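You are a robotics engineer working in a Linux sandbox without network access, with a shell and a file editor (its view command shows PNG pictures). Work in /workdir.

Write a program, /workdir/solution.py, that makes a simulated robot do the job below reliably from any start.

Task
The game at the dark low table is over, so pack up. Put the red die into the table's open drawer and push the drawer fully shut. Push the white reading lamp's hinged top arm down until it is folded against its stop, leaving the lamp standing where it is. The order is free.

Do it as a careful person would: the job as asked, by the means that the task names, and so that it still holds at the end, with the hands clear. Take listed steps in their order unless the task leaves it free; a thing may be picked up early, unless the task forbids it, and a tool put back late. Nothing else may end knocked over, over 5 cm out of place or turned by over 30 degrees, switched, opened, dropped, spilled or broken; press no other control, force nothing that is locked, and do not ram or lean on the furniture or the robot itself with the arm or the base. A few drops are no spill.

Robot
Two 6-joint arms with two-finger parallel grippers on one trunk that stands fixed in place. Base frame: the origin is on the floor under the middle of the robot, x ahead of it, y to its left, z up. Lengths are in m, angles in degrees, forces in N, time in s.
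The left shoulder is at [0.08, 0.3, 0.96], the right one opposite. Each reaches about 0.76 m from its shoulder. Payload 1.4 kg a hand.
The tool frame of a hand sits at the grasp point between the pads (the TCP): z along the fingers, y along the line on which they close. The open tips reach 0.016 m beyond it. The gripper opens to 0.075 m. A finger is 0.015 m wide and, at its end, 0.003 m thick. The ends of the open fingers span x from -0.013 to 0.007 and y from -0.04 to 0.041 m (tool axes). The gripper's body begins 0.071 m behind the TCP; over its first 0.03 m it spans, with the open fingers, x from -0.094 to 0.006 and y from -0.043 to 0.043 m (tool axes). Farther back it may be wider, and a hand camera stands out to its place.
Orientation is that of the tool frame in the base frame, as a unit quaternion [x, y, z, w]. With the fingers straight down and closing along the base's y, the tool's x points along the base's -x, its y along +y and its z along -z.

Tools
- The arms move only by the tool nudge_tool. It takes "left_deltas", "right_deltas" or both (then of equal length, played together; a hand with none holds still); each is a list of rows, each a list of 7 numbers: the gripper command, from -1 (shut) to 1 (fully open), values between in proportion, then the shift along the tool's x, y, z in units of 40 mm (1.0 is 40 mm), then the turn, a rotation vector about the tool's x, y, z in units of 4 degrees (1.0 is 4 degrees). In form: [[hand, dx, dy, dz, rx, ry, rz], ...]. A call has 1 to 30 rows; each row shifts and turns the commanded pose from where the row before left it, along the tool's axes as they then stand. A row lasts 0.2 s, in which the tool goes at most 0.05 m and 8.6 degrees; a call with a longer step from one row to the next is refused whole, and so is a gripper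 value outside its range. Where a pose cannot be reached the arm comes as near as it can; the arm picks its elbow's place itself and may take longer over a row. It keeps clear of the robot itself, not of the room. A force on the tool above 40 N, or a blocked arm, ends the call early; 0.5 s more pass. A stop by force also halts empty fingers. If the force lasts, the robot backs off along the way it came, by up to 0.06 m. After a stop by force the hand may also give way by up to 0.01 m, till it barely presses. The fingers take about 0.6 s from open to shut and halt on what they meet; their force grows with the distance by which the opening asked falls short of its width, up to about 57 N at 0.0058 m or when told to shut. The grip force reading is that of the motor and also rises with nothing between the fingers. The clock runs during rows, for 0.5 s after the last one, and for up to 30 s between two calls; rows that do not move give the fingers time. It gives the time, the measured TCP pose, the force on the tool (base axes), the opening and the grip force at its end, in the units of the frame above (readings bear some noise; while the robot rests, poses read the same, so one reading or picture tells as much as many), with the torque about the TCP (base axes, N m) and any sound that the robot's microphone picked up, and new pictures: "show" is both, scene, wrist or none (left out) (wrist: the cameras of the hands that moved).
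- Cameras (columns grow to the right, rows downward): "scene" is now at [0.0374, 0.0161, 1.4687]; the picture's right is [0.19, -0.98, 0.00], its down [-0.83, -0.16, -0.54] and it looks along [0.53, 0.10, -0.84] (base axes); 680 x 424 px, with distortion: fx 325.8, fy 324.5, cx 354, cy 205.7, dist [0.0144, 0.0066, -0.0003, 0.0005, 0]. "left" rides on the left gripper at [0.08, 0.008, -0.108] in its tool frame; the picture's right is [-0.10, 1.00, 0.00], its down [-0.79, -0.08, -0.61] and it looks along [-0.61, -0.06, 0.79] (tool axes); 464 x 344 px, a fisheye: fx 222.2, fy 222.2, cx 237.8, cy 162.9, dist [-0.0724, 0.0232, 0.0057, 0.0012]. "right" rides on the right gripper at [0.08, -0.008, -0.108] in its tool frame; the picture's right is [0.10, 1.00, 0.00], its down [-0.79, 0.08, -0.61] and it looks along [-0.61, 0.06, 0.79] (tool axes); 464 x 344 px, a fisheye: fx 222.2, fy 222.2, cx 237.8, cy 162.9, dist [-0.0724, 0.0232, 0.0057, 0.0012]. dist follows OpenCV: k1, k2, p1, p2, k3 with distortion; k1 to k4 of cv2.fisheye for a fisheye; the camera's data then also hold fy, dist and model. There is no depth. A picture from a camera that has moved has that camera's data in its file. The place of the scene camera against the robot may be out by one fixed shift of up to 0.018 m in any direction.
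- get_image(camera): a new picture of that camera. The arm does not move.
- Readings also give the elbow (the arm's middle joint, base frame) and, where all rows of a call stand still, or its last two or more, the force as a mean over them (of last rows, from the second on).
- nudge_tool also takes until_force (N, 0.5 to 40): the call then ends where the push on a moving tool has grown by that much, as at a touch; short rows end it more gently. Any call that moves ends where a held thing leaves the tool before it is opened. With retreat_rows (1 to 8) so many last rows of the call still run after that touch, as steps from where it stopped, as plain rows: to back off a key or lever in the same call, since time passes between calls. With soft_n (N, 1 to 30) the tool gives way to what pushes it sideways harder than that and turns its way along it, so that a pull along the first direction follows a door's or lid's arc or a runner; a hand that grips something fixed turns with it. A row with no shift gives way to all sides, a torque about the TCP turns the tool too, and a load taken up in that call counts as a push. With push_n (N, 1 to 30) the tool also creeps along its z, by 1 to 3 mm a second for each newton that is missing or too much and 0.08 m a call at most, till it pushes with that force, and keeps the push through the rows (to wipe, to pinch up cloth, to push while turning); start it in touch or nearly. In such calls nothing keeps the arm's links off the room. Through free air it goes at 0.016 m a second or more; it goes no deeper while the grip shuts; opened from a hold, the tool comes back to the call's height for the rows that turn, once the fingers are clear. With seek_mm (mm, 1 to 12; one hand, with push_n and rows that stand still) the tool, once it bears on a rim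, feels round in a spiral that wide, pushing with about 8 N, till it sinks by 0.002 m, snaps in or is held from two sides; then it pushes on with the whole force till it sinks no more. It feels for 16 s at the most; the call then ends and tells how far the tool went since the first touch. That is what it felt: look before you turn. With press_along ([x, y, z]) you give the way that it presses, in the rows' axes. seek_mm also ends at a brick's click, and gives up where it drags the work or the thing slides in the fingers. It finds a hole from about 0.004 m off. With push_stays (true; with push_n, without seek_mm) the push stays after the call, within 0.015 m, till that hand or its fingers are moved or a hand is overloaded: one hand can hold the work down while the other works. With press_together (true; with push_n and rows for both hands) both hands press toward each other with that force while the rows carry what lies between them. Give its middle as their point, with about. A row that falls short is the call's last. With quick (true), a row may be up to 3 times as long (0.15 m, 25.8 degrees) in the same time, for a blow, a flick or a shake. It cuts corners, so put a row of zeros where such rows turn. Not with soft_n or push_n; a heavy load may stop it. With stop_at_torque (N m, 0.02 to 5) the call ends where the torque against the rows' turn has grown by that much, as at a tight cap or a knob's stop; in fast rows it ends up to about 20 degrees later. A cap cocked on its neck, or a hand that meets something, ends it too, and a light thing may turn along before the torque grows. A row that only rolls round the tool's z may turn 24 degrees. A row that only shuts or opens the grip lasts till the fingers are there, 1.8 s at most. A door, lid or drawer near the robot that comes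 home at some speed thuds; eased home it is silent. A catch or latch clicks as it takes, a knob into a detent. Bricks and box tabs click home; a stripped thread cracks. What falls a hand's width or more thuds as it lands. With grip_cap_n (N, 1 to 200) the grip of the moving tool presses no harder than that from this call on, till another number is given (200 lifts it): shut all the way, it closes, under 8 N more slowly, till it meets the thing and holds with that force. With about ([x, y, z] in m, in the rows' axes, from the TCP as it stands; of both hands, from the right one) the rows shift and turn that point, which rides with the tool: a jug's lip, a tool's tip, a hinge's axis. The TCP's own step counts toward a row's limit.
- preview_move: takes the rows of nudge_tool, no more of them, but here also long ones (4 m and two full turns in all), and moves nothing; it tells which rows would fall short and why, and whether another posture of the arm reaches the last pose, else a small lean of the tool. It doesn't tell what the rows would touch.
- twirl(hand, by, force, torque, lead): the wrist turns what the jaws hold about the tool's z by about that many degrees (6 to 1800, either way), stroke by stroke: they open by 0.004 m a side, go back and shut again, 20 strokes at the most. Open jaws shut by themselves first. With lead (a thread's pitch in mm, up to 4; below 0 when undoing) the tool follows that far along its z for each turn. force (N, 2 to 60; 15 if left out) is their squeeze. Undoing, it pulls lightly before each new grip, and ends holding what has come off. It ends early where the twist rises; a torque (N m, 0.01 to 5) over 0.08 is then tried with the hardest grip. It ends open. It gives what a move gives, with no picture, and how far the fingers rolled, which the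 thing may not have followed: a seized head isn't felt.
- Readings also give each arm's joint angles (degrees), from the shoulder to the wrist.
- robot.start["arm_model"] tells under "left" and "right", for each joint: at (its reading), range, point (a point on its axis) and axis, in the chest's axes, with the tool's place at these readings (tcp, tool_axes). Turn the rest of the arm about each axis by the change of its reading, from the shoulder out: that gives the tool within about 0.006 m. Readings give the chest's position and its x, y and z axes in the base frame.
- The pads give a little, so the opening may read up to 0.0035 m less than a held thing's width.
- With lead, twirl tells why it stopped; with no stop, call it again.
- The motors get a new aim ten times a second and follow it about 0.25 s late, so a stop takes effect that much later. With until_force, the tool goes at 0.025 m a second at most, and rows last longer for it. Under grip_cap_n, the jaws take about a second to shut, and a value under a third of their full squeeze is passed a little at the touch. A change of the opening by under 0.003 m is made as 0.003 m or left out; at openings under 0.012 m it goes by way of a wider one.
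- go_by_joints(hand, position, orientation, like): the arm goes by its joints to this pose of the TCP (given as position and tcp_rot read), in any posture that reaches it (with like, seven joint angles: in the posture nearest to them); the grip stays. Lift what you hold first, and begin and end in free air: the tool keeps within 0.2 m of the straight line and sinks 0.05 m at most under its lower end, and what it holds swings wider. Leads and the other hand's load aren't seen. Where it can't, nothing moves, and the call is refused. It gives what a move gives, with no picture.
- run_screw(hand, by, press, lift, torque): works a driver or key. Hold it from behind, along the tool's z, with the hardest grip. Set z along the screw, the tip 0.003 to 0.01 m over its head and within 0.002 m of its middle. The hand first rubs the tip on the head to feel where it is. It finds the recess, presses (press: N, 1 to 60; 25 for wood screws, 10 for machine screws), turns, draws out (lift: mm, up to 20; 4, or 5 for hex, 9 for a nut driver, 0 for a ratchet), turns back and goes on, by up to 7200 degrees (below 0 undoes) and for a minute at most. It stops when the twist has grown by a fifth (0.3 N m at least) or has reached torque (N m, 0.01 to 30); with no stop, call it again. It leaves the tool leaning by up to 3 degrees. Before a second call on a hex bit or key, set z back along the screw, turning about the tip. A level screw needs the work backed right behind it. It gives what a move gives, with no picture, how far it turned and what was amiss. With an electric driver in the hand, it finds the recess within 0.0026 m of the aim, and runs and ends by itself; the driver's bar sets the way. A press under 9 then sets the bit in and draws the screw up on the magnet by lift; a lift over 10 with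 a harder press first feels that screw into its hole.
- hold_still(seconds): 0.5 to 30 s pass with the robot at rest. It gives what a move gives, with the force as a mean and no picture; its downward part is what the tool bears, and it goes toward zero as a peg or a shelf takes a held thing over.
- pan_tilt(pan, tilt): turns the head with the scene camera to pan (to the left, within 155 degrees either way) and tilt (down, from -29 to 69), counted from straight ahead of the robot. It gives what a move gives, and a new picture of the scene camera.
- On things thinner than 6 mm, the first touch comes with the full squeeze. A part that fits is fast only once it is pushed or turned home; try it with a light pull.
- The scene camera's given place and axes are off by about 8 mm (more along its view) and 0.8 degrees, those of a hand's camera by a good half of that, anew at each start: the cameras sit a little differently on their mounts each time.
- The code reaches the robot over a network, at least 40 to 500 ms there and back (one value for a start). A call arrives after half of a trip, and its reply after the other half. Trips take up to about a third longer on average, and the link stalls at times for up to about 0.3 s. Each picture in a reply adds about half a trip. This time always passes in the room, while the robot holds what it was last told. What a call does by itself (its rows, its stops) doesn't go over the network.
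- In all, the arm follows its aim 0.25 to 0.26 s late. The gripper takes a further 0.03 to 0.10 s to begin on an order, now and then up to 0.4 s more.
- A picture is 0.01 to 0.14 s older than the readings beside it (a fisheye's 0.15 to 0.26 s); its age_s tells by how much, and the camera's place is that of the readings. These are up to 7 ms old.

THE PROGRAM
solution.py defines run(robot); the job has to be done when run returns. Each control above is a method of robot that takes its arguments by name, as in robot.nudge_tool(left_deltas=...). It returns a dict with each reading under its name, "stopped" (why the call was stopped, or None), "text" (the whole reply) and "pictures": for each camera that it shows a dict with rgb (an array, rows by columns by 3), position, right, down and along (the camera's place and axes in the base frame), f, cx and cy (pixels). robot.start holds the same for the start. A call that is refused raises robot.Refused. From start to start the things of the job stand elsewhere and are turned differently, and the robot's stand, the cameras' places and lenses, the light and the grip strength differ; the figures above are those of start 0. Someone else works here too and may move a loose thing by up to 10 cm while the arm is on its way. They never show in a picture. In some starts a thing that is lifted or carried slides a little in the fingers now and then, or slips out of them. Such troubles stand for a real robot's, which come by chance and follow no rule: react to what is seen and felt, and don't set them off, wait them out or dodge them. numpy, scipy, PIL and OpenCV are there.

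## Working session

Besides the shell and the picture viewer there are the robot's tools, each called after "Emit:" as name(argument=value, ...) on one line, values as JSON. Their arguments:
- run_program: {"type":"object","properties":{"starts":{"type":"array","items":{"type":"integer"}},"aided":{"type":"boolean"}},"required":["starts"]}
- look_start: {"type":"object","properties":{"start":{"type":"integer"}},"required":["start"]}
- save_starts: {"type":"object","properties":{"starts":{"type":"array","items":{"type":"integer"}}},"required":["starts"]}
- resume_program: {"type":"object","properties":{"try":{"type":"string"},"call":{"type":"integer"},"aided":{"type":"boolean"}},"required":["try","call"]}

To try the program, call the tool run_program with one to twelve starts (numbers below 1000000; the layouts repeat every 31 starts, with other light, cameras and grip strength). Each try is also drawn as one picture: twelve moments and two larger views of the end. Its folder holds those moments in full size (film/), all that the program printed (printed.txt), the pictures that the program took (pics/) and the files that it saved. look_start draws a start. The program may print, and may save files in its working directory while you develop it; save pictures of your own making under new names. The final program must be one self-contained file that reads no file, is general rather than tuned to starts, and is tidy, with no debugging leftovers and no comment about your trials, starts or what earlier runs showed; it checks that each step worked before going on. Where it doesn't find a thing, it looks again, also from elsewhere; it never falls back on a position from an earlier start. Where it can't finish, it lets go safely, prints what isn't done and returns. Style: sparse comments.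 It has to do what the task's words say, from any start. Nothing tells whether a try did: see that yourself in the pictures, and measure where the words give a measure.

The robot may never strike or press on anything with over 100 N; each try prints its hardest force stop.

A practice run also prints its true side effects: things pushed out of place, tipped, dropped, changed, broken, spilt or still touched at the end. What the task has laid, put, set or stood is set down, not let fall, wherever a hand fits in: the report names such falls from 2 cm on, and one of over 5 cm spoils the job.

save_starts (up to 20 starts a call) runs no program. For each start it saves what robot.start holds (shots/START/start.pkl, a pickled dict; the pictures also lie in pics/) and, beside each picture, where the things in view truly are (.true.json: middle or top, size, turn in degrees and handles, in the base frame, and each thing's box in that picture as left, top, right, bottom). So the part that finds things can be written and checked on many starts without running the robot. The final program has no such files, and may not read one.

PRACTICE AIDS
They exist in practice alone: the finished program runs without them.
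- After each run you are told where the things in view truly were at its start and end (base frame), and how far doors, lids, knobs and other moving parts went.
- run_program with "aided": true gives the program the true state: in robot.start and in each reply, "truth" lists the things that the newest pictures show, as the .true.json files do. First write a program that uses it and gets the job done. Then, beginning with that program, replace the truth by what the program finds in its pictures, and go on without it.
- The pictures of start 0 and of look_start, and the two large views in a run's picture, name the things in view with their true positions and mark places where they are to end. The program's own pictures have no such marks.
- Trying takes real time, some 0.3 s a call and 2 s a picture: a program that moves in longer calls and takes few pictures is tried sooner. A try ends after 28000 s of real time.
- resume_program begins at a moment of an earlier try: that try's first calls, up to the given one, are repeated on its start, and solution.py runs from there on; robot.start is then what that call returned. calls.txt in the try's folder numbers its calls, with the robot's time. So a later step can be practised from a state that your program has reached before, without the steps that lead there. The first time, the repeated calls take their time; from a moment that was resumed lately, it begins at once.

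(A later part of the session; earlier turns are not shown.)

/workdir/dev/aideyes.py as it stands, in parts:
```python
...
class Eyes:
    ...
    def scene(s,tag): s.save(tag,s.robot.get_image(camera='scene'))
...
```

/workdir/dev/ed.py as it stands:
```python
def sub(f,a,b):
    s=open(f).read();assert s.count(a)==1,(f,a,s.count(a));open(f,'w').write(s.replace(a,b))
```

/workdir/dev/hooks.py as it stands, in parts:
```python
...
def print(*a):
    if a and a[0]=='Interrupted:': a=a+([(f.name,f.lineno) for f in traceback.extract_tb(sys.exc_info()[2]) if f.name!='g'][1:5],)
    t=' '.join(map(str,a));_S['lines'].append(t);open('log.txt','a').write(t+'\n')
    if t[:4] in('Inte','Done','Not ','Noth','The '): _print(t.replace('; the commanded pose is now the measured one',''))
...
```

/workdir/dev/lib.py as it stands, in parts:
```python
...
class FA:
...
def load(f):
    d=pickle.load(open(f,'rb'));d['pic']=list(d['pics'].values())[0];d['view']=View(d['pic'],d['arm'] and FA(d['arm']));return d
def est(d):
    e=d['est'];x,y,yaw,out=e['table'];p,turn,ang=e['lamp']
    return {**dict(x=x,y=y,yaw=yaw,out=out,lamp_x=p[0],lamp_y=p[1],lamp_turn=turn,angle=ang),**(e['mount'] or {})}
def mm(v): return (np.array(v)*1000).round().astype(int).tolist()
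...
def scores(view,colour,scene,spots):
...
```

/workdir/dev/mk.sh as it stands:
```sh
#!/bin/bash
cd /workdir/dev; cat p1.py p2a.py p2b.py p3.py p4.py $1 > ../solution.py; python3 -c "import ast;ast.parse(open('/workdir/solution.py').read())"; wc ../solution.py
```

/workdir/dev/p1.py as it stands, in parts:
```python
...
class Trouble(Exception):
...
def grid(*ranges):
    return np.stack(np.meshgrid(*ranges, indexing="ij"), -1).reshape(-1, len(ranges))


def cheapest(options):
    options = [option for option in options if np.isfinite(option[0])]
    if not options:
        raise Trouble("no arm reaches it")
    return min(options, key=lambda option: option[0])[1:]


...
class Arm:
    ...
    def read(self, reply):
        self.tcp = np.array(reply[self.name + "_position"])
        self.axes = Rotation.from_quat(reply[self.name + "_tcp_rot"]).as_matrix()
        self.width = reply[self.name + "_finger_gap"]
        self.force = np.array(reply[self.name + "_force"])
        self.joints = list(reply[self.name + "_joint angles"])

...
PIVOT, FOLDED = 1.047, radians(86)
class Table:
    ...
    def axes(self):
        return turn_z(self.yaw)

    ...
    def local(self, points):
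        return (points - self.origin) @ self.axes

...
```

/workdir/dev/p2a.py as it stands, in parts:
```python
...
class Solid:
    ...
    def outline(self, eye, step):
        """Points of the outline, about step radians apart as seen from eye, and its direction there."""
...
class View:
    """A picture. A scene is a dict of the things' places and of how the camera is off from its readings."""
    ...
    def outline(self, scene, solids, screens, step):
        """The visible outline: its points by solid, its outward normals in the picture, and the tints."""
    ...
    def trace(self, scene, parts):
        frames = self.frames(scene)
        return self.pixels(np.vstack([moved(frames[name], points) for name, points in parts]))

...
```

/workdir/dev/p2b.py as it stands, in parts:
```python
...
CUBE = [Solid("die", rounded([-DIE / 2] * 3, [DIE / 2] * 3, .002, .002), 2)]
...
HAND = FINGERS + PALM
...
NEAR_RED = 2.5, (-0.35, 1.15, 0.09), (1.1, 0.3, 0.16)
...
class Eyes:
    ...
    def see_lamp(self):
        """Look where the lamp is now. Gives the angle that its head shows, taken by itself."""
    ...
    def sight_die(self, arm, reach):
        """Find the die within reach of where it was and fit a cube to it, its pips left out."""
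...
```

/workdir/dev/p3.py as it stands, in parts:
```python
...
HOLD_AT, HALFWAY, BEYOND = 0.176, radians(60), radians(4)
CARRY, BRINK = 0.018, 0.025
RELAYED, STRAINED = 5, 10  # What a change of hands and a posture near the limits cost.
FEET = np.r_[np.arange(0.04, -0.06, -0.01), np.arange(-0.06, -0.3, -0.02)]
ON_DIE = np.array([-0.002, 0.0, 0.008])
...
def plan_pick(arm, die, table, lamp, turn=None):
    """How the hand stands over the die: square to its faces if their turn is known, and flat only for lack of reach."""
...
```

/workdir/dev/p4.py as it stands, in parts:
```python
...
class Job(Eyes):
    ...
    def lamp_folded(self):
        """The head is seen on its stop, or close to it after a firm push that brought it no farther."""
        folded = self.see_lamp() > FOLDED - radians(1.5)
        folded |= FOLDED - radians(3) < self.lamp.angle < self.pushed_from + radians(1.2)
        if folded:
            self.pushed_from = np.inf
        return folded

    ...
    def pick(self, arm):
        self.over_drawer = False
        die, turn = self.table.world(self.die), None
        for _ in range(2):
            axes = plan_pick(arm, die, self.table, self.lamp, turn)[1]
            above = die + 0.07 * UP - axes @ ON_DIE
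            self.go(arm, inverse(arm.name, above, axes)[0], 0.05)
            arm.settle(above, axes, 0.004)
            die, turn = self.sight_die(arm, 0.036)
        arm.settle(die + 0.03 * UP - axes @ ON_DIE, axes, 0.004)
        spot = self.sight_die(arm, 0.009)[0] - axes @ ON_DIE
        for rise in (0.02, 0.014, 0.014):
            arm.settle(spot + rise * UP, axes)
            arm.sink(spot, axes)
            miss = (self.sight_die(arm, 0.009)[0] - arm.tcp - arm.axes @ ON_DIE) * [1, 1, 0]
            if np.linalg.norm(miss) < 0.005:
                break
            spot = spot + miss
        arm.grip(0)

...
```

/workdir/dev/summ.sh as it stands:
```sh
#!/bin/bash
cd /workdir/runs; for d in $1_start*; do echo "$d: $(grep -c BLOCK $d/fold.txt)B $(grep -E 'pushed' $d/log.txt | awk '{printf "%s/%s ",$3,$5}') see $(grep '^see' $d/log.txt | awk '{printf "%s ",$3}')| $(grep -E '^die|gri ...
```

Emit:
run_program(starts=[222,223,224,225,226,227,228,229,230])

```text
start 222: the program ran to its end; ended at 249 s after 177 calls; force stops 0; side effects: none; picture: runs/052_start222/film.png
truly, at the start (base frame, m): dice middle [0.435, 0.194, 0.763], turned 51.0 degrees; inside of the low table drawer top [0.553, 0.055, 0.673], turned -45.0 degrees; low table drawer middle [0.53, 0.032, 0.683], slid to 0.12 (shut 0.0, open 0.22); reading lamp head middle [0.651, 0.012, 1.047], turned to -0.0 degrees (shut -86.0, open 0.0); coaster middle [0.475, 0.062, 0.676], turned -45.0 degrees; reading lamp middle [0.693, 0.054, 0.905], turned -45.0 degrees; low table middle [0.778, 0.28, 0.632], turned -45.0 degrees
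truly, at the end (base frame, m): dice middle [0.607, 0.057, 0.681], turned 127.0 degrees; low table drawer middle [0.615, 0.117, 0.683], slid to 0.0 (shut 0.0, open 0.22); reading lamp head middle [0.708, 0.07, 0.962], turned to -86.0 degrees (shut -86.0, open 0.0)
truly, parts that move: low table drawer slides from 0 (shut) to 220 (open) mm: 120 at the start, -0 to 120 on the way, 0 at the end; reading lamp head turns from -86 (shut) to 0 (open) degrees: -0 at the start, -86 to -0 on the way, -86 at the end; reading lamp key slides from 0 (shut) to 1 (open) mm: -0 at the start, -0 to -0 on the way, -0 at the end
Done.

start 223: the program ran to its end; ended at 251 s after 192 calls; force stops 0; side effects: none; picture: runs/052_start223/film.png
truly, at the start (base frame, m): dice middle [0.7, -0.16, 0.763], turned -48.0 degrees; inside of the low table drawer top [0.621, -0.199, 0.673], turned -135.0 degrees; low table drawer middle [0.598, -0.176, 0.683], slid to 0.12 (shut 0.0, open 0.22); reading lamp head middle [0.578, -0.298, 1.047], turned to -0.0 degrees (shut -86.0, open 0.0); reading lamp middle [0.62, -0.34, 0.905], turned -135.0 degrees; coaster middle [0.628, -0.122, 0.676], turned -135.0 degrees
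truly, at the end (base frame, m): low table drawer middle [0.682, -0.261, 0.683], slid to 0.0 (shut 0.0, open 0.22); reading lamp head middle [0.635, -0.356, 0.962], turned to -86.0 degrees (shut -86.0, open 0.0)
truly, parts that move: low table drawer slides from 0 (shut) to 220 (open) mm: 120 at the start, -0 to 120 on the way, 0 at the end; reading lamp head turns from -86 (shut) to 0 (open) degrees: -0 at the start, -86 to -0 on the way, -86 at the end; reading lamp key slides from 0 (shut) to 1 (open) mm: -0 at the start, -0 to -0 on the way, -0 at the end
Done.

start 224: the program ran to its end; ended at 290 s after 190 calls; force stops 0; side effects: none; picture: runs/052_start224/film.png
truly, at the start (base frame, m): dice middle [0.532, 0.301, 0.763], turned 162.0 degrees; inside of the low table drawer top [0.553, 0.126, 0.673], turned -45.0 degrees; low table drawer middle [0.53, 0.103, 0.683], slid to 0.12 (shut 0.0, open 0.22); reading lamp head middle [0.651, 0.083, 1.047], turned to -0.0 degrees (shut -86.0, open 0.0); coaster middle [0.475, 0.133, 0.676], turned -45.0 degrees; reading lamp key middle [0.645, 0.122, 0.776], slid to -0.0 (shut 0.0, open 0.001); reading lamp middle [0.693, 0.125, 0.905], turned -45.0 degrees; low table middle [0.778, 0.351, 0.632], turned -45.0 degrees
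truly, at the end (base frame, m): dice middle [0.614, 0.125, 0.681], turned -135.0 degrees; low table drawer middle [0.615, 0.188, 0.683], slid to 0.0 (shut 0.0, open 0.22); reading lamp head middle [0.704, 0.136, 0.962], turned to -85.3 degrees (shut -86.0, open 0.0)
truly, parts that move: low table drawer slides from 0 (shut) to 220 (open) mm: 120 at the start, -0 to 120 on the way, 0 at the end; reading lamp head turns from -86 (shut) to 0 (open) degrees: -0 at the start, -85.3 to -0 on the way, -85.3 at the end; reading lamp key slides from 0 (shut) to 1 (open) mm: -0 at the start, -0 to -0 on the way, -0 at the end
Done.

start 225: the program ran to its end; ended at 255 s after 174 calls; force stops 0; side effects: none; picture: runs/052_start225/film.png
truly, at the start (base frame, m): dice middle [0.585, -0.058, 0.763], turned -155.0 degrees; low table drawer middle [0.497, -0.152, 0.683], slid to 0.12 (shut 0.0, open 0.22); reading lamp head middle [0.569, -0.252, 1.047], turned to -0.0 degrees (shut -86.0, open 0.0); reading lamp key middle [0.592, -0.219, 0.776], slid to -0.0 (shut 0.0, open 0.001); coaster middle [0.48, -0.092, 0.676], turned -90.0 degrees; reading lamp middle [0.628, -0.252, 0.905], turned -90.0 degrees
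truly, at the end (base frame, m): low table drawer middle [0.617, -0.152, 0.683], slid to 0.0 (shut 0.0, open 0.22); reading lamp head middle [0.647, -0.251, 0.962], turned to -86.0 degrees (shut -86.0, open 0.0)
truly, parts that move: low table drawer slides from 0 (shut) to 220 (open) mm: 120 at the start, -0 to 120 on the way, 0 at the end; reading lamp head turns from -86 (shut) to 0 (open) degrees: -0 at the start, -86 to -0 on the way, -86 at the end; reading lamp key slides from 0 (shut) to 1 (open) mm: -0 at the start, -0 to -0 on the way, -0 at the end
Done.

start 226: the program ran to its end; ended at 257 s after 176 calls; force stops 0; side effects: none; picture: runs/052_start226/film.png
truly, at the start (base frame, m): dice middle [0.506, 0.098, 0.763], turned 111.0 degrees; inside of the low table drawer top [0.553, 0.055, 0.673], turned -45.0 degrees; low table drawer middle [0.53, 0.032, 0.683], slid to 0.12 (shut 0.0, open 0.22); reading lamp head middle [0.651, 0.012, 1.047], turned to -0.0 degrees (shut -86.0, open 0.0); coaster middle [0.475, 0.062, 0.676], turned -45.0 degrees; reading lamp key middle [0.645, 0.052, 0.776], slid to -0.0 (shut 0.0, open 0.001); reading lamp middle [0.693, 0.054, 0.905], turned -45.0 degrees; low table middle [0.778, 0.28, 0.632], turned -45.0 degrees
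truly, at the end (base frame, m): dice middle [0.611, 0.052, 0.681], turned -138.0 degrees; low table drawer middle [0.615, 0.117, 0.683], slid to 0.0 (shut 0.0, open 0.22); reading lamp head middle [0.707, 0.068, 0.962], turned to -86.0 degrees (shut -86.0, open 0.0)
truly, parts that move: low table drawer slides from 0 (shut) to 220 (open) mm: 120 at the start, -0 to 120 on the way, 0 at the end; reading lamp head turns from -86 (shut) to 0 (open) degrees: -0 at the start, -86 to -0 on the way, -86 at the end; reading lamp key slides from 0 (shut) to 1 (open) mm: -0 at the start, -0 to -0 on the way, -0 at the end
Done.

start 227: the program ran to its end; ended at 254 s after 177 calls; force stops 0; side effects: none; picture: runs/052_start227/film.png
truly, at the start (base frame, m): dice middle [0.52, -0.023, 0.763], turned -70.0 degrees; inside of the low table drawer top [0.55, -0.058, 0.673], turned -135.0 degrees; low table drawer middle [0.527, -0.035, 0.683], slid to 0.12 (shut 0.0, open 0.22); reading lamp head middle [0.507, -0.156, 1.047], turned to -0.0 degrees (shut -86.0, open 0.0); reading lamp middle [0.549, -0.198, 0.905], turned -135.0 degrees; reading lamp key middle [0.547, -0.15, 0.776], slid to -0.0 (shut 0.0, open 0.001); coaster middle [0.557, 0.02, 0.676], turned -135.0 degrees; bolster middle [0.535, -0.52, 0.582]; low table middle [0.775, -0.283, 0.632], turned -135.0 degrees
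truly, at the end (base frame, m): dice middle [0.548, -0.118, 0.681], turned -153.0 degrees; low table drawer middle [0.612, -0.12, 0.683], slid to 0.0 (shut 0.0, open 0.22); reading lamp head middle [0.563, -0.212, 0.962], turned to -86.0 degrees (shut -86.0, open 0.0)
truly, parts that move: low table drawer slides from 0 (shut) to 220 (open) mm: 120 at the start, -0 to 120 on the way, 0 at the end; reading lamp head turns from -86 (shut) to 0 (open) degrees: -0 at the start, -86 to -0 on the way, -86 at the end; reading lamp key slides from 0 (shut) to 1 (open) mm: -0 at the start, -0 to -0 on the way, -0 at the end
Done.

start 228: the program ran to its end; ended at 283 s after 187 calls; force stops 0; side effects: none; picture: runs/052_start228/film.png
truly, at the start (base frame, m): dice middle [0.553, 0.049, 0.763], turned -28.0 degrees; inside of the low table drawer top [0.624, -0.016, 0.673], turned -45.0 degrees; low table drawer middle [0.6, -0.039, 0.683], slid to 0.12 (shut 0.0, open 0.22); reading lamp head middle [0.722, -0.059, 1.047], turned to -0.0 degrees (shut -86.0, open 0.0); coaster middle [0.546, -0.008, 0.676], turned -45.0 degrees; cushion middle [0.543, 0.559, 0.564]
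truly, at the end (base frame, m): low table drawer middle [0.685, 0.046, 0.683], slid to 0.0 (shut 0.0, open 0.22); reading lamp head middle [0.768, -0.001, 0.962], turned to -84.7 degrees (shut -86.0, open 0.0)
truly, parts that move: low table drawer slides from 0 (shut) to 220 (open) mm: 120 at the start, -0 to 120 on the way, 0 at the end; reading lamp head turns from -86 (shut) to 0 (open) degrees: -0 at the start, -84.7 to -0 on the way, -84.7 at the end; reading lamp key slides from 0 (shut) to 1 (open) mm: -0 at the start, -0 to -0 on the way, -0 at the end
Done.

start 229: the program ran to its end; ended at 337 s after 226 calls; force stops 0; side effects: none; picture: runs/052_start229/film.png
truly, at the start (base frame, m): dice middle [0.546, 0.035, 0.763], turned -64.0 degrees; inside of the low table drawer top [0.553, 0.055, 0.673], turned -45.0 degrees; low table drawer middle [0.53, 0.032, 0.683], slid to 0.12 (shut 0.0, open 0.22); reading lamp head middle [0.651, 0.012, 1.047], turned to -0.0 degrees (shut -86.0, open 0.0); coaster middle [0.475, 0.062, 0.676], turned -45.0 degrees; reading lamp middle [0.693, 0.054, 0.905], turned -45.0 degrees; low table middle [0.778, 0.28, 0.632], turned -45.0 degrees
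truly, at the end (base frame, m): dice middle [0.606, 0.049, 0.681], turned 41.0 degrees; low table drawer middle [0.615, 0.117, 0.683], slid to 0.0 (shut 0.0, open 0.22); reading lamp head middle [0.707, 0.069, 0.962], turned to -86.0 degrees (shut -86.0, open 0.0)
truly, parts that move: low table drawer slides from 0 (shut) to 220 (open) mm: 120 at the start, -0 to 120 on the way, 0 at the end; reading lamp head turns from -86 (shut) to 0 (open) degrees: -0 at the start, -86 to -0 on the way, -86 at the end; reading lamp key slides from 0 (shut) to 1 (open) mm: -0 at the start, -0 to -0 on the way, -0 at the end
Interrupted: stopped in row 2 (right hand): the arm was blocked (hand on something outside); the commanded pose is now the measured one
Done.

start 230: the program ran to its end; ended at 249 s after 183 calls; force stops 0; side effects: none; picture: runs/052_start230/film.png
truly, at the start (base frame, m): dice middle [0.608, 0.089, 0.763], turned 54.0 degrees; inside of the low table drawer top [0.553, 0.055, 0.673], turned -45.0 degrees; low table drawer middle [0.53, 0.032, 0.683], slid to 0.12 (shut 0.0, open 0.22); reading lamp head middle [0.651, 0.012, 1.047], turned to -0.0 degrees (shut -86.0, open 0.0); coaster middle [0.475, 0.062, 0.676], turned -45.0 degrees; reading lamp middle [0.693, 0.054, 0.905], turned -45.0 degrees; low table middle [0.778, 0.28, 0.632], turned -45.0 degrees
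truly, at the end (base frame, m): dice middle [0.606, 0.049, 0.681], turned 131.0 degrees; low table drawer middle [0.615, 0.117, 0.683], slid to 0.0 (shut 0.0, open 0.22); reading lamp head middle [0.708, 0.067, 0.962], turned to -85.9 degrees (shut -86.0, open 0.0)
truly, parts that move: low table drawer slides from 0 (shut) to 220 (open) mm: 120 at the start, -0 to 120 on the way, 0 at the end; reading lamp head turns from -86 (shut) to 0 (open) degrees: -0 at the start, -86 to -0 on the way, -85.9 at the end; reading lamp key slides from 0 (shut) to 1 (open) mm: -0 at the start, -0 to -0 on the way, -0 at the end
Done.
```

```bash
cd /workdir; cp solution.py solution_v2.bak; python3 - <<'E'
import glob,cv2,numpy as np
ims=[]
for s in (212,213,216,220,223,225,228,229):
    f=sorted(glob.glob('/workdir/runs/05*_start%s/pics/*scene.png'%s))[-4]
    i=cv2.imread(f);i=np.uint8(255*(i[100:400,170:540]/255.)**.7);cv2.putText(i,str(s)+' '+f.split('/')[-1][:3],(5,20),0,.6,(0,255,255),2);ims.append(i)
cv2.imwrite('/tmp/o.png',np.vstack([np.hstack(ims[:4]),np.hstack(ims[4:])]))
E
grep -n -i -B6 -A6 block runs/052_start229/calls.txt | cut -c1-200 | head -70; ls runs/052_start229/pics | grep png | tr '\n' ' '
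```

```text
000_left.png 000_right.png 000_scene.png 006_left.png 012_right.png 013_scene.png 014_scene.png 015_scene.png 016_scene.png 020_right.png 024_right.png 067_scene.png 073_right.png 104_scene.png 105_scene.png 106_scene.png 110_right.png 114_right.png 119_right.png 127_right.png 139_right.png 153_right.png 165_scene.png 166_scene.png 169_left.png 174_left.png 177_left.png 180_left.png 190_left.png 220_scene.png 221_scene.png 259_scene.png 260_scene.png 
```

View /tmp/o.png

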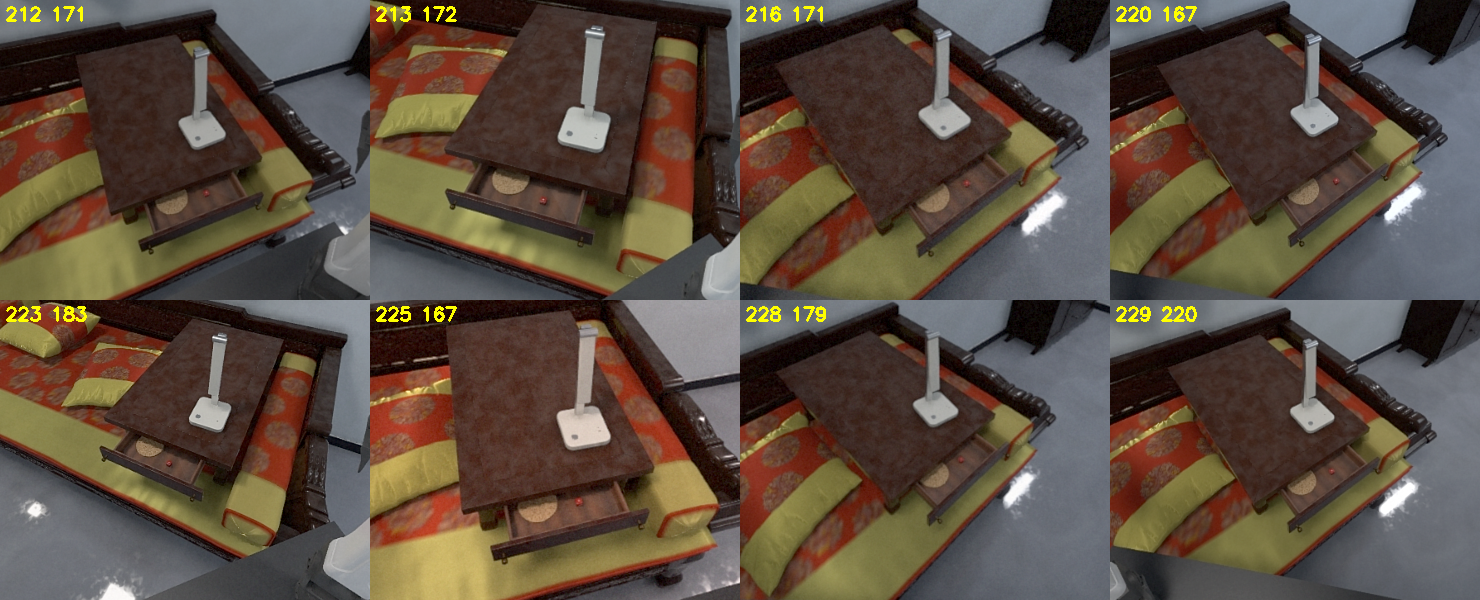

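```bash
cd /workdir; sed -n '118,166p' runs/052_start229/calls.txt | cut -c1-120 | tr '\n' '|'; python3 - <<'E'
import glob,cv2,numpy as np,json
d='/workdir/runs/052_start229/pics/';ims=[]
for n in ('105_scene','114_right','119_right','127_right','139_right','153_right','165_scene','190_left'):
    i=cv2.imread(d+n+'.png');j=json.load(open(d+n+'.json'));print(n,np.round(j.get('position',0),3),np.round(j.get('along',0),2))
    if 'scene' in n: i=cv2.resize(i[130:330,250:520],(464,344))
    else: i=i[::-1,::-1].copy()
    i=np.uint8(255*(i/255.)**.7);cv2.putText(i,n,(5,20),0,.6,(0,255,255),2);ims.append(i)
cv2.imwrite('/tmp/o.png',np.vstack([np.hstack(ims[:4]),np.hstack(ims[4:])]))
E
```

```text
118 180.2 s nudge_tool|119 181.1 s nudge_tool|120 181.9 s nudge_tool|121 183.0 s nudge_tool|122 184.7 s nudge_tool|123 186.2 s nudge_tool|124 188.1 s nudge_tool|125 189.1 s nudge_tool|126 190.0 s nudge_tool|127 191.2 s hold_still|128 191.4 s get_image|129 192.6 s nudge_tool|130 193.5 s nudge_tool|131 194.4 s nudge_tool|132 195.5 s nudge_tool|133 196.9 s nudge_tool|134 198.4 s nudge_tool|135 200.1 s nudge_tool|136 206.8 s nudge_tool|137 208.5 s nudge_tool|138 209.3 s go_by_joints|139 209.5 s get_image|140 210.1 s get_image|141 218.5 s nudge_tool|142 219.7 s hold_still|143 219.9 s get_image|144 225.9 s nudge_tool|145 227.0 s nudge_tool|146 228.2 s hold_still|147 228.3 s get_image|148 231.3 s nudge_tool|149 232.5 s hold_still|150 232.7 s get_image|151 234.8 s nudge_tool|152 235.9 s hold_still|153 236.1 s get_image|154 237.6 s nudge_tool|155 238.5 s nudge_tool|156 239.4 s nudge_tool|157 240.3 s nudge_tool|158 241.2 s nudge_tool|159 242.1 s nudge_tool|160 243.0 s nudge_tool|161 244.2 s hold_still|162 244.3 s get_image|163 245.9 s nudge_tool|164 246.8 s nudge_tool|165 247.9 s nudge_tool|166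 248.9 s nudge_tool|105_scene [0.053 0.014 1.487] [ 0.69  0.1  -0.72]
114_right [ 0.455 -0.046  0.893] [ 0.72  0.56 -0.41]
119_right [ 0.447 -0.045  0.897] [ 0.71  0.56 -0.42]
127_right [ 0.432 -0.006  0.844] [ 0.7   0.54 -0.47]
139_right [ 0.434 -0.004  0.829] [ 0.71  0.54 -0.44]
153_right [0.44  0.002 0.825] [ 0.72  0.55 -0.42]
165_scene [0.053 0.014 1.487] [ 0.69  0.1  -0.72]
190_left [0.517 0.206 0.848] [ 0.35 -0.77 -0.53]
```

View /tmp/o.png

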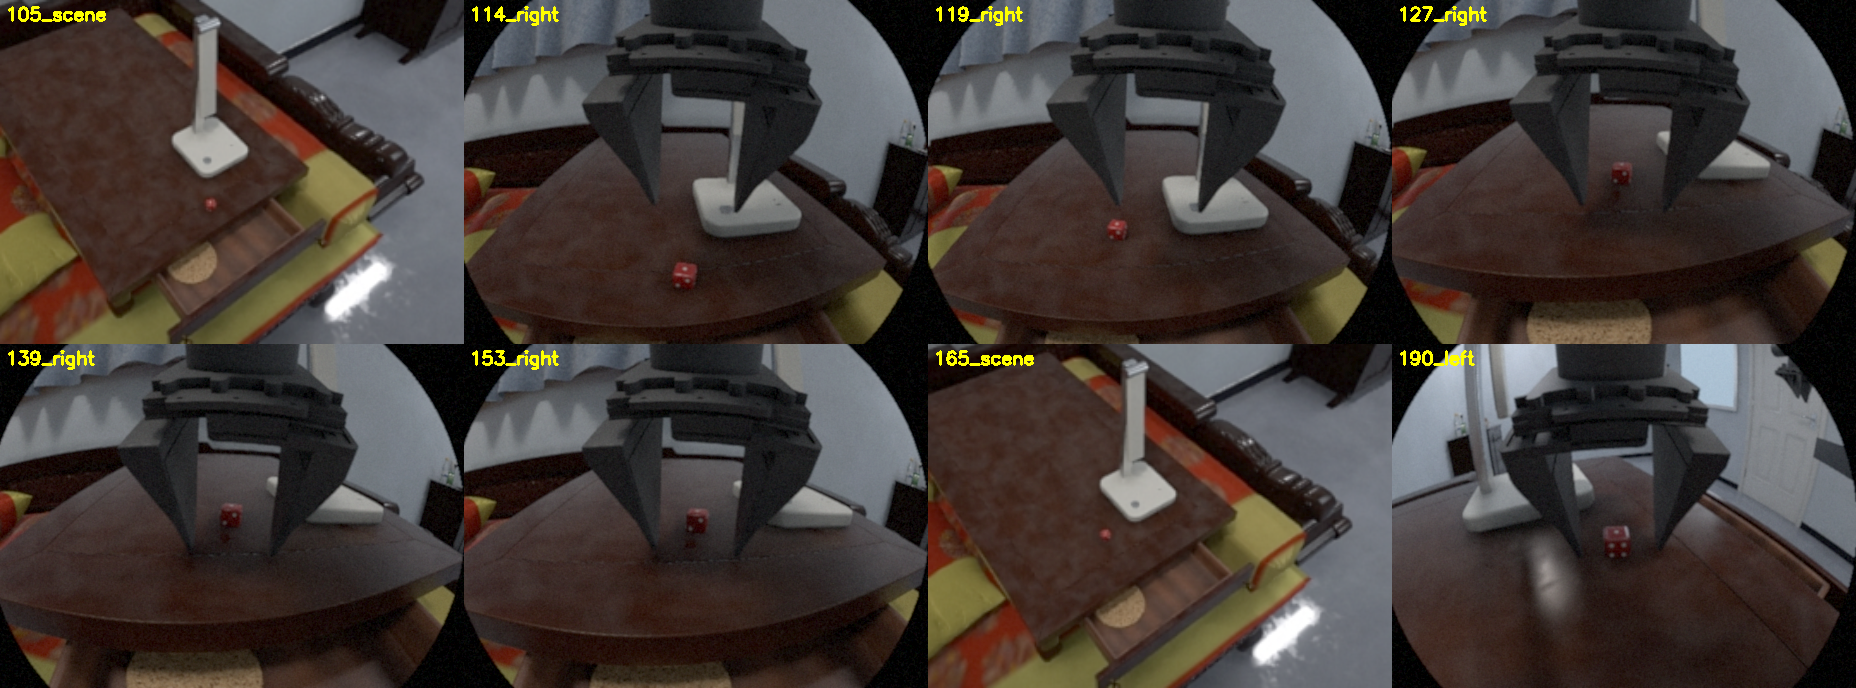

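```bash
cd /workdir/dev; ./mk.sh hooks.py; cat i2.py
```

```text
 1325  7848 66926 ../solution.py
import pickle,sys,glob,numpy as np,cv2
run=sys.argv[1];ims=[]
for n in sys.argv[2:]:
    f=glob.glob('../runs/%s/k%03d_*.pkl'%(run,int(n)))[0];d=pickle.load(open(f,'rb'))
    p=list(d['pics'].values())[0];im=p['rgb']
    im=(255*(im/255.)**.6).astype(np.uint8)
    if d['arm']: im=im[::-1,::-1]
    im=cv2.resize(im,(464,344));im=im.copy();cv2.putText(im,f.split('/')[-1],(5,15),0,.5,(0,255,0))
    ims.append(im)
while len(ims)%3: ims.append(ims[0]*0)
cv2.imwrite('/tmp/o.png',np.vstack([np.hstack(ims[i:i+3]) for i in range(0,len(ims),3)])[...,::-1])
```

Emit:
run_program(starts=[229])

```text
start 229: the program ran to its end; ended at 252 s after 172 calls; force stops 0; side effects: none; picture: runs/053_start229/film.png
truly, at the start (base frame, m): dice middle [0.546, 0.035, 0.763], turned -64.0 degrees; inside of the low table drawer top [0.553, 0.055, 0.673], turned -45.0 degrees; low table drawer middle [0.53, 0.032, 0.683], slid to 0.12 (shut 0.0, open 0.22); reading lamp head middle [0.651, 0.012, 1.047], turned to -0.0 degrees (shut -86.0, open 0.0); coaster middle [0.475, 0.062, 0.676], turned -45.0 degrees; reading lamp middle [0.693, 0.054, 0.905], turned -45.0 degrees; low table middle [0.778, 0.28, 0.632], turned -45.0 degrees
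truly, at the end (base frame, m): dice middle [0.618, 0.057, 0.681], turned -43.0 degrees; low table drawer middle [0.615, 0.117, 0.683], slid to 0.0 (shut 0.0, open 0.22); reading lamp head middle [0.707, 0.069, 0.962], turned to -86.0 degrees (shut -86.0, open 0.0)
truly, parts that move: low table drawer slides from 0 (shut) to 220 (open) mm: 120 at the start, -0 to 120 on the way, 0 at the end; reading lamp head turns from -86 (shut) to 0 (open) degrees: -0 at the start, -86 to -0 on the way, -86 at the end; reading lamp key slides from 0 (shut) to 1 (open) mm: -0 at the start, -0 to -0 on the way, -0 at the end
Done.
```

```bash
cd /workdir/dev; cp ../solution_v2.bak ../solution.py; grep -vE '^\[\[' ../runs/053_start229/log.txt | tail -n +8 | cut -c1-220
```

```text
 pushed to 91.4 hinge 0.90 lag 70
see ang 87.7 turn -0.5 at [183, -102, -8]
die [40, -12, 763]  
table [515, 9] out 121  home False
die [38, -7, 760]  ('tcp', [1, -5, 70])
die [39, -7, 759]  ('tcp', [-1, 1, 73])
die [40, -7, 759]  ('tcp', [0, 0, 30])
die [42, -7, 759]  ('tcp', [0, 0, 4])
 grip right 15
die [-11, -48, 681]  
table [515, 9] out 122  home False
table [515, 9] out 0  home True
see ang 87.7 turn -0.4 at [183, -102, -8]
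Done.
```

```bash
cd /workdir/dev; cat > j2.py <<'E'
import json
exec(open('lib.py').read())
fs=sorted(glob.glob('../runs/053_start229/k*sightdie.pkl'));d=load(fs[0]);p=d['pic'];name,tcp,axes,w=d['arm']
C=np.transpose([p['right'],p['down'],p['along']]);Rc=axes.T@C;tc=axes.T@(np.array(p['position'])-tcp)
sc=est(d)
class E(Eyes):
    def __init__(s):
        s.table=Table(sc['x'],sc['y'],sc['yaw'],sc['out']);s.die=np.array([.04,-.012,.763])
    def hand_view(s,arm): return View(arm.pic,arm),dict(sc)
def arm(n):
    j=json.load(open('../runs/052_start229/pics/%s_right.json'%n));pic={**p,**{k:j[k] for k in('position','right','down','along')},'rgb':cv2.imread('../runs/052_start229/pics/%s_right.png'%n)[...,::-1]}
    A=np.transpose([j['right'],j['down'],j['along']])@Rc.T;a=FA((name,np.array(j['position'])-A@tc,A,w));a.pic=pic;a.high=.006;return a
if __name__=='__main__':
  e=E();ims=[]
  for n,reach in(('114',.036),('119',.036),('127',.009),('139',.009),('153',.009)):
    a=arm(n);v=View(a.pic,a);around=np.arange(-reach,reach+1e-6,.003);spots=e.die+grid(around,around,[-.006,0,.006])
    A,B,ok,px,ring=scores(v,NEAR_RED,sc,spots);i=((A-B)*ok).argmax()
    try: r=e.sight_die(a,reach)
    except Trouble as t: print(t)
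    print(n,'spot',mm(spots[i]),'score %.2f-%.2f'%(A[i],B[i]),'die',mm(e.die),'tcp',mm(e.table.local(a.tcp+a.axes@ON_DIE)))
    im=np.uint8(255*(a.pic['rgb']/255.)**.7).copy();s2={**sc,'die_x':e.die[0],'die_y':e.die[1],'die_z':e.die[2],'die_turn':r[1]-sc['yaw']}
    P=v.trace(s2,v.outline(s2,CUBE,HAND,1)[0]);c=px[i].astype(int);im=cv2.resize(im,None,fx=4,fy=4,interpolation=cv2.INTER_CUBIC)
    for q in P: cv2.circle(im,tuple((4*q+2).astype(int)),1,(0,255,0),-1)
    cv2.circle(im,tuple(4*c),3,(0,255,255),-1);ims.append(im[4*c[1]-160:4*c[1]+160,4*c[0]-160:4*c[0]+160][::-1,::-1])
  cv2.imwrite('/tmp/o.png',np.hstack(ims)[...,::-1])
E
python3 j2.py
```

```text
114 spot [28, -9, 769] score 0.83-0.06 die [38, -7, 760] tcp [45, -13, 830]
119 spot [74, 26, 766] score 0.54-0.08 die [94, 28, 760] tcp [39, -5, 832]
127 spot [100, 31, 760] score 0.77-0.03 die [100, 28, 762] tcp [52, 32, 772]
139 spot [97, 31, 756] score 0.72-0.02 die [96, 28, 759] tcp [57, 31, 761]
153 spot [93, 31, 759] score 0.63-0.01 die [97, 28, 758] tcp [67, 32, 760]
```

View /tmp/o.png

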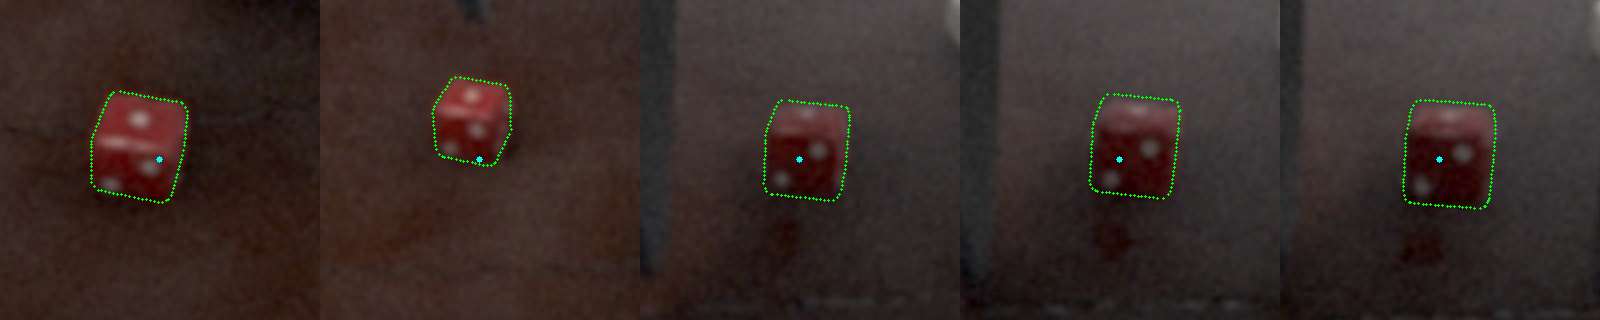

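```bash
cd /workdir/dev; python3 - <<'E'
from ed import sub
sub('p4.py','''            axes = plan_pick(arm, die, self.table, self.lamp, turn)[1]
''','''            planned, axes = die, cheapest([plan_pick(arm, die, self.table, self.lamp, turn)])[0]
''')
sub('p4.py','''            die, turn = self.sight_die(arm, 0.036)
''','''            die, turn = self.sight_die(arm, 0.036)
        if np.linalg.norm(die - planned) > 0.015:
            raise Trouble("the die is not where it was")
''')
sub('p4.py','''        folded = self.see_lamp() > FOLDED - radians(1.5)
''','''        folded = self.see_lamp() > FOLDED - radians(1.5)
        if self.hinge > STIFF and self.pushed_from < FOLDED - radians(8):  # The lamp may have rocked short of the stop.
            return False
''')
sub('p3.py','CARRY, BRINK = 0.018, 0.025\n','STIFF = 1.4\nCARRY, BRINK = 0.018, 0.025\n')
sub('hooks.py','\nONLY=0','\nONLY=1')
E
./mk.sh hooks.py
```

```text
 1330  7889 67217 ../solution.py
```

Emit:
run_program(starts=[228,224,219,220,193,104,3,22])

```text
start 228: the program ran to its end; ended at 208 s after 121 calls; force stops 0; side effects: none; picture: runs/054_start228/film.png
truly, at the start (base frame, m): dice middle [0.553, 0.049, 0.763], turned -28.0 degrees; inside of the low table drawer top [0.624, -0.016, 0.673], turned -45.0 degrees; low table drawer middle [0.6, -0.039, 0.683], slid to 0.12 (shut 0.0, open 0.22); reading lamp head middle [0.722, -0.059, 1.047], turned to -0.0 degrees (shut -86.0, open 0.0); coaster middle [0.546, -0.008, 0.676], turned -45.0 degrees; cushion middle [0.543, 0.559, 0.564]
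truly, at the end (base frame, m): dice middle [0.553, 0.049, 0.763], turned -28.0 degrees; inside of the low table drawer top [0.624, -0.016, 0.673], turned -45.0 degrees; low table drawer middle [0.6, -0.039, 0.683], slid to 0.12 (shut 0.0, open 0.22); reading lamp head middle [0.765, 0.003, 0.962], turned to -85.3 degrees (shut -86.0, open 0.0)
truly, parts that move: low table drawer slides from 0 (shut) to 220 (open) mm: 120 at the start, 120 to 120 on the way, 120 at the end; reading lamp head turns from -86 (shut) to 0 (open) degrees: -0 at the start, -85.3 to -0 on the way, -85.3 at the end; reading lamp key slides from 0 (shut) to 1 (open) mm: -0 at the start, -0 to -0 on the way, -0 at the end

start 224: the program ran to its end; ended at 186 s after 107 calls; force stops 1, the hardest at 40 N; side effects: none; picture: runs/054_start224/film.png
truly, at the start (base frame, m): dice middle [0.532, 0.301, 0.763], turned 162.0 degrees; inside of the low table drawer top [0.553, 0.126, 0.673], turned -45.0 degrees; low table drawer middle [0.53, 0.103, 0.683], slid to 0.12 (shut 0.0, open 0.22); reading lamp head middle [0.651, 0.083, 1.047], turned to -0.0 degrees (shut -86.0, open 0.0); coaster middle [0.475, 0.133, 0.676], turned -45.0 degrees; reading lamp key middle [0.645, 0.122, 0.776], slid to -0.0 (shut 0.0, open 0.001); reading lamp middle [0.693, 0.125, 0.905], turned -45.0 degrees; low table middle [0.778, 0.351, 0.632], turned -45.0 degrees
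truly, at the end (base frame, m): dice middle [0.532, 0.301, 0.763], turned 162.0 degrees; low table drawer middle [0.53, 0.103, 0.683], slid to 0.12 (shut 0.0, open 0.22); reading lamp head middle [0.708, 0.139, 0.962], turned to -85.6 degrees (shut -86.0, open 0.0)
truly, parts that move: low table drawer slides from 0 (shut) to 220 (open) mm: 120 at the start, 120 to 120 on the way, 120 at the end; reading lamp head turns from -86 (shut) to 0 (open) degrees: -0 at the start, -85.6 to -0 on the way, -85.6 at the end; reading lamp key slides from 0 (shut) to 1 (open) mm: -0 at the start, -0 to -0 on the way, -0 at the end
Interrupted: stopped in row 2 (right hand): the force on the tool passed its limit at 40 N (the readings are from after the stop) [('fold_lamp', 1032), ('turn_head', 1069), ('_move', 1292), ('move', 237)]

start 219: the program ran to its end; ended at 140 s after 94 calls; force stops 0; side effects: none; picture: runs/054_start219/film.png
truly, at the start (base frame, m): dice middle [0.552, 0.124, 0.763], turned 3.0 degrees; inside of the low table drawer top [0.624, -0.016, 0.673], turned -45.0 degrees; low table drawer middle [0.6, -0.039, 0.683], slid to 0.12 (shut 0.0, open 0.22); reading lamp head middle [0.722, -0.059, 1.047], turned to -0.0 degrees (shut -86.0, open 0.0); coaster middle [0.546, -0.008, 0.676], turned -45.0 degrees; cushion middle [0.543, 0.559, 0.564]
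truly, at the end (base frame, m): dice middle [0.552, 0.124, 0.763], turned 3.0 degrees; inside of the low table drawer top [0.624, -0.016, 0.673], turned -45.0 degrees; low table drawer middle [0.6, -0.039, 0.683], slid to 0.12 (shut 0.0, open 0.22); reading lamp head middle [0.779, 0.0, 0.962], turned to -86.0 degrees (shut -86.0, open 0.0)
truly, parts that move: low table drawer slides from 0 (shut) to 220 (open) mm: 120 at the start, 120 to 120 on the way, 120 at the end; reading lamp head turns from -86 (shut) to 0 (open) degrees: -0 at the start, -86 to -0 on the way, -86 at the end; reading lamp key slides from 0 (shut) to 1 (open) mm: -0 at the start, -0 to -0 on the way, -0 at the end

start 220: the program ran to its end; ended at 171 s after 103 calls; force stops 0; side effects: none; picture: runs/054_start220/film.png
truly, at the start (base frame, m): dice middle [0.566, 0.064, 0.763], turned 168.0 degrees; inside of the low table drawer top [0.553, 0.055, 0.673], turned -45.0 degrees; low table drawer middle [0.53, 0.032, 0.683], slid to 0.12 (shut 0.0, open 0.22); reading lamp head middle [0.651, 0.012, 1.047], turned to -0.0 degrees (shut -86.0, open 0.0); coaster middle [0.475, 0.062, 0.676], turned -45.0 degrees; reading lamp key middle [0.645, 0.052, 0.776], slid to -0.0 (shut 0.0, open 0.001); reading lamp middle [0.693, 0.054, 0.905], turned -45.0 degrees; low table middle [0.778, 0.28, 0.632], turned -45.0 degrees
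truly, at the end (base frame, m): dice middle [0.566, 0.064, 0.763], turned 168.0 degrees; low table drawer middle [0.53, 0.032, 0.683], slid to 0.12 (shut 0.0, open 0.22); reading lamp head middle [0.709, 0.07, 0.962], turned to -85.7 degrees (shut -86.0, open 0.0)
truly, parts that move: low table drawer slides from 0 (shut) to 220 (open) mm: 120 at the start, 120 to 120 on the way, 120 at the end; reading lamp head turns from -86 (shut) to 0 (open) degrees: -0 at the start, -86 to -0 on the way, -85.7 at the end; reading lamp key slides from 0 (shut) to 1 (open) mm: -0 at the start, -0 to -0 on the way, -0 at the end

start 193: the program ran to its end; ended at 220 s after 116 calls; force stops 1, the hardest at 40 N; side effects: none; picture: runs/054_start193/film.png
truly, at the start (base frame, m): dice middle [0.532, 0.301, 0.763], turned 162.0 degrees; inside of the low table drawer top [0.553, 0.126, 0.673], turned -45.0 degrees; low table drawer middle [0.53, 0.103, 0.683], slid to 0.12 (shut 0.0, open 0.22); reading lamp head middle [0.651, 0.083, 1.047], turned to -0.0 degrees (shut -86.0, open 0.0); coaster middle [0.475, 0.133, 0.676], turned -45.0 degrees; reading lamp key middle [0.645, 0.122, 0.776], slid to -0.0 (shut 0.0, open 0.001); reading lamp middle [0.693, 0.125, 0.905], turned -45.0 degrees; low table middle [0.778, 0.351, 0.632], turned -45.0 degrees
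truly, at the end (base frame, m): dice middle [0.532, 0.301, 0.763], turned 162.0 degrees; low table drawer middle [0.53, 0.103, 0.683], slid to 0.12 (shut 0.0, open 0.22); reading lamp head middle [0.706, 0.136, 0.962], turned to -85.0 degrees (shut -86.0, open 0.0)
truly, parts that move: low table drawer slides from 0 (shut) to 220 (open) mm: 120 at the start, 120 to 120 on the way, 120 at the end; reading lamp head turns from -86 (shut) to 0 (open) degrees: -0 at the start, -85 to -0 on the way, -85 at the end; reading lamp key slides from 0 (shut) to 1 (open) mm: -0 at the start, -0 to -0 on the way, -0 at the end
Interrupted: stopped in row 1 (right hand): the force on the tool passed its limit at 40 N (the readings are from after the stop) [('fold_lamp', 1032), ('turn_head', 1069), ('_move', 1292), ('move', 237)]

start 104: the program ran to its end; ended at 196 s after 114 calls; force stops 0; side effects: none; picture: runs/054_start104/film.png
truly, at the start (base frame, m): dice middle [0.553, 0.049, 0.763], turned -28.0 degrees; inside of the low table drawer top [0.624, -0.016, 0.673], turned -45.0 degrees; low table drawer middle [0.6, -0.039, 0.683], slid to 0.12 (shut 0.0, open 0.22); reading lamp head middle [0.722, -0.059, 1.047], turned to -0.0 degrees (shut -86.0, open 0.0); coaster middle [0.546, -0.008, 0.676], turned -45.0 degrees; cushion middle [0.543, 0.559, 0.564]
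truly, at the end (base frame, m): dice middle [0.553, 0.049, 0.763], turned -28.0 degrees; inside of the low table drawer top [0.624, -0.016, 0.673], turned -45.0 degrees; low table drawer middle [0.6, -0.039, 0.683], slid to 0.12 (shut 0.0, open 0.22); reading lamp head middle [0.765, 0.007, 0.962], turned to -86.0 degrees (shut -86.0, open 0.0)
truly, parts that move: low table drawer slides from 0 (shut) to 220 (open) mm: 120 at the start, 120 to 120 on the way, 120 at the end; reading lamp head turns from -86 (shut) to 0 (open) degrees: -0 at the start, -86 to -0 on the way, -86 at the end; reading lamp key slides from 0 (shut) to 1 (open) mm: -0 at the start, -0 to -0 on the way, -0 at the end

start 3: the program ran to its end; ended at 205 s after 120 calls; force stops 0; side effects: none; picture: runs/054_start3/film.png
truly, at the start (base frame, m): dice middle [0.566, 0.064, 0.763], turned 168.0 degrees; inside of the low table drawer top [0.553, 0.055, 0.673], turned -45.0 degrees; low table drawer middle [0.53, 0.032, 0.683], slid to 0.12 (shut 0.0, open 0.22); reading lamp head middle [0.651, 0.012, 1.047], turned to -0.0 degrees (shut -86.0, open 0.0); coaster middle [0.475, 0.062, 0.676], turned -45.0 degrees; reading lamp key middle [0.645, 0.052, 0.776], slid to -0.0 (shut 0.0, open 0.001); reading lamp middle [0.693, 0.054, 0.905], turned -45.0 degrees; low table middle [0.778, 0.28, 0.632], turned -45.0 degrees
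truly, at the end (base frame, m): dice middle [0.566, 0.064, 0.763], turned 168.0 degrees; low table drawer middle [0.53, 0.032, 0.683], slid to 0.12 (shut 0.0, open 0.22); reading lamp head middle [0.707, 0.071, 0.962], turned to -85.8 degrees (shut -86.0, open 0.0)
truly, parts that move: low table drawer slides from 0 (shut) to 220 (open) mm: 120 at the start, 120 to 120 on the way, 120 at the end; reading lamp head turns from -86 (shut) to 0 (open) degrees: -0 at the start, -86 to -0 on the way, -85.8 at the end; reading lamp key slides from 0 (shut) to 1 (open) mm: -0 at the start, -0 to -0 on the way, -0 at the end

start 22: the program ran to its end; ended at 151 s after 103 calls; force stops 0; side effects: none; picture: runs/054_start22/film.png
truly, at the start (base frame, m): dice middle [0.619, -0.047, 0.763], turned -79.0 degrees; low table drawer middle [0.6, -0.18, 0.683], slid to 0.12 (shut 0.0, open 0.22); reading lamp head middle [0.722, -0.2, 1.047], turned to -0.0 degrees (shut -86.0, open 0.0); coaster middle [0.546, -0.15, 0.676], turned -45.0 degrees; reading lamp key middle [0.716, -0.16, 0.776], slid to -0.0 (shut 0.0, open 0.001); cushion middle [0.543, 0.417, 0.564]; reading lamp middle [0.764, -0.158, 0.905], turned -45.0 degrees
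truly, at the end (base frame, m): dice middle [0.619, -0.047, 0.763], turned -79.0 degrees; inside of the low table drawer top [0.624, -0.157, 0.673], turned -45.0 degrees; low table drawer middle [0.6, -0.18, 0.683], slid to 0.12 (shut 0.0, open 0.22); reading lamp head middle [0.779, -0.14, 0.962], turned to -86.0 degrees (shut -86.0, open 0.0)
truly, parts that move: low table drawer slides from 0 (shut) to 220 (open) mm: 120 at the start, 120 to 120 on the way, 120 at the end; reading lamp head turns from -86 (shut) to 0 (open) degrees: -0 at the start, -86 to -0 on the way, -86 at the end; reading lamp key slides from 0 (shut) to 1 (open) mm: -0 at the start, -0 to -0 on the way, -0 at the end
```

```bash
cd /workdir/dev; cp ../solution_v2.bak ../solution.py; ./summ.sh 054
```

```text
054_start104: 5B 62.1/1.68 88.9/1.73 90.3/1.62  see -0.1 60.9 85.2 87.5 | 
054_start193: 1B 62.3/1.85 89.0/1.06  see 0.2 61.8 85.8 86.8 | 
054_start219: 1B 60.7/1.04 89.3/1.08  see -0.5 62.1 87.2 | 
054_start22: 0B 59.5/1.83 92.0/1.63 91.4/1.13  see 1.3 58.6 86.1 87.9 | 
054_start220: 0B 62.6/1.33 90.2/1.43 90.7/1.10  see -0.3 59.9 87.8 87.5 | 
054_start224: 1B 59.5/2.08 90.0/1.67  see -0.2 61.3 87.0 87.4 | 
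054_start228: 5B 61.9/1.65 88.9/2.43 90.3/1.69  see -0.2 60.2 85.4 86.6 | 
054_start3: 0B 62.2/1.91 88.9/1.69 90.6/1.19  see 0.0 58.4 87.9 87.8 | 
```

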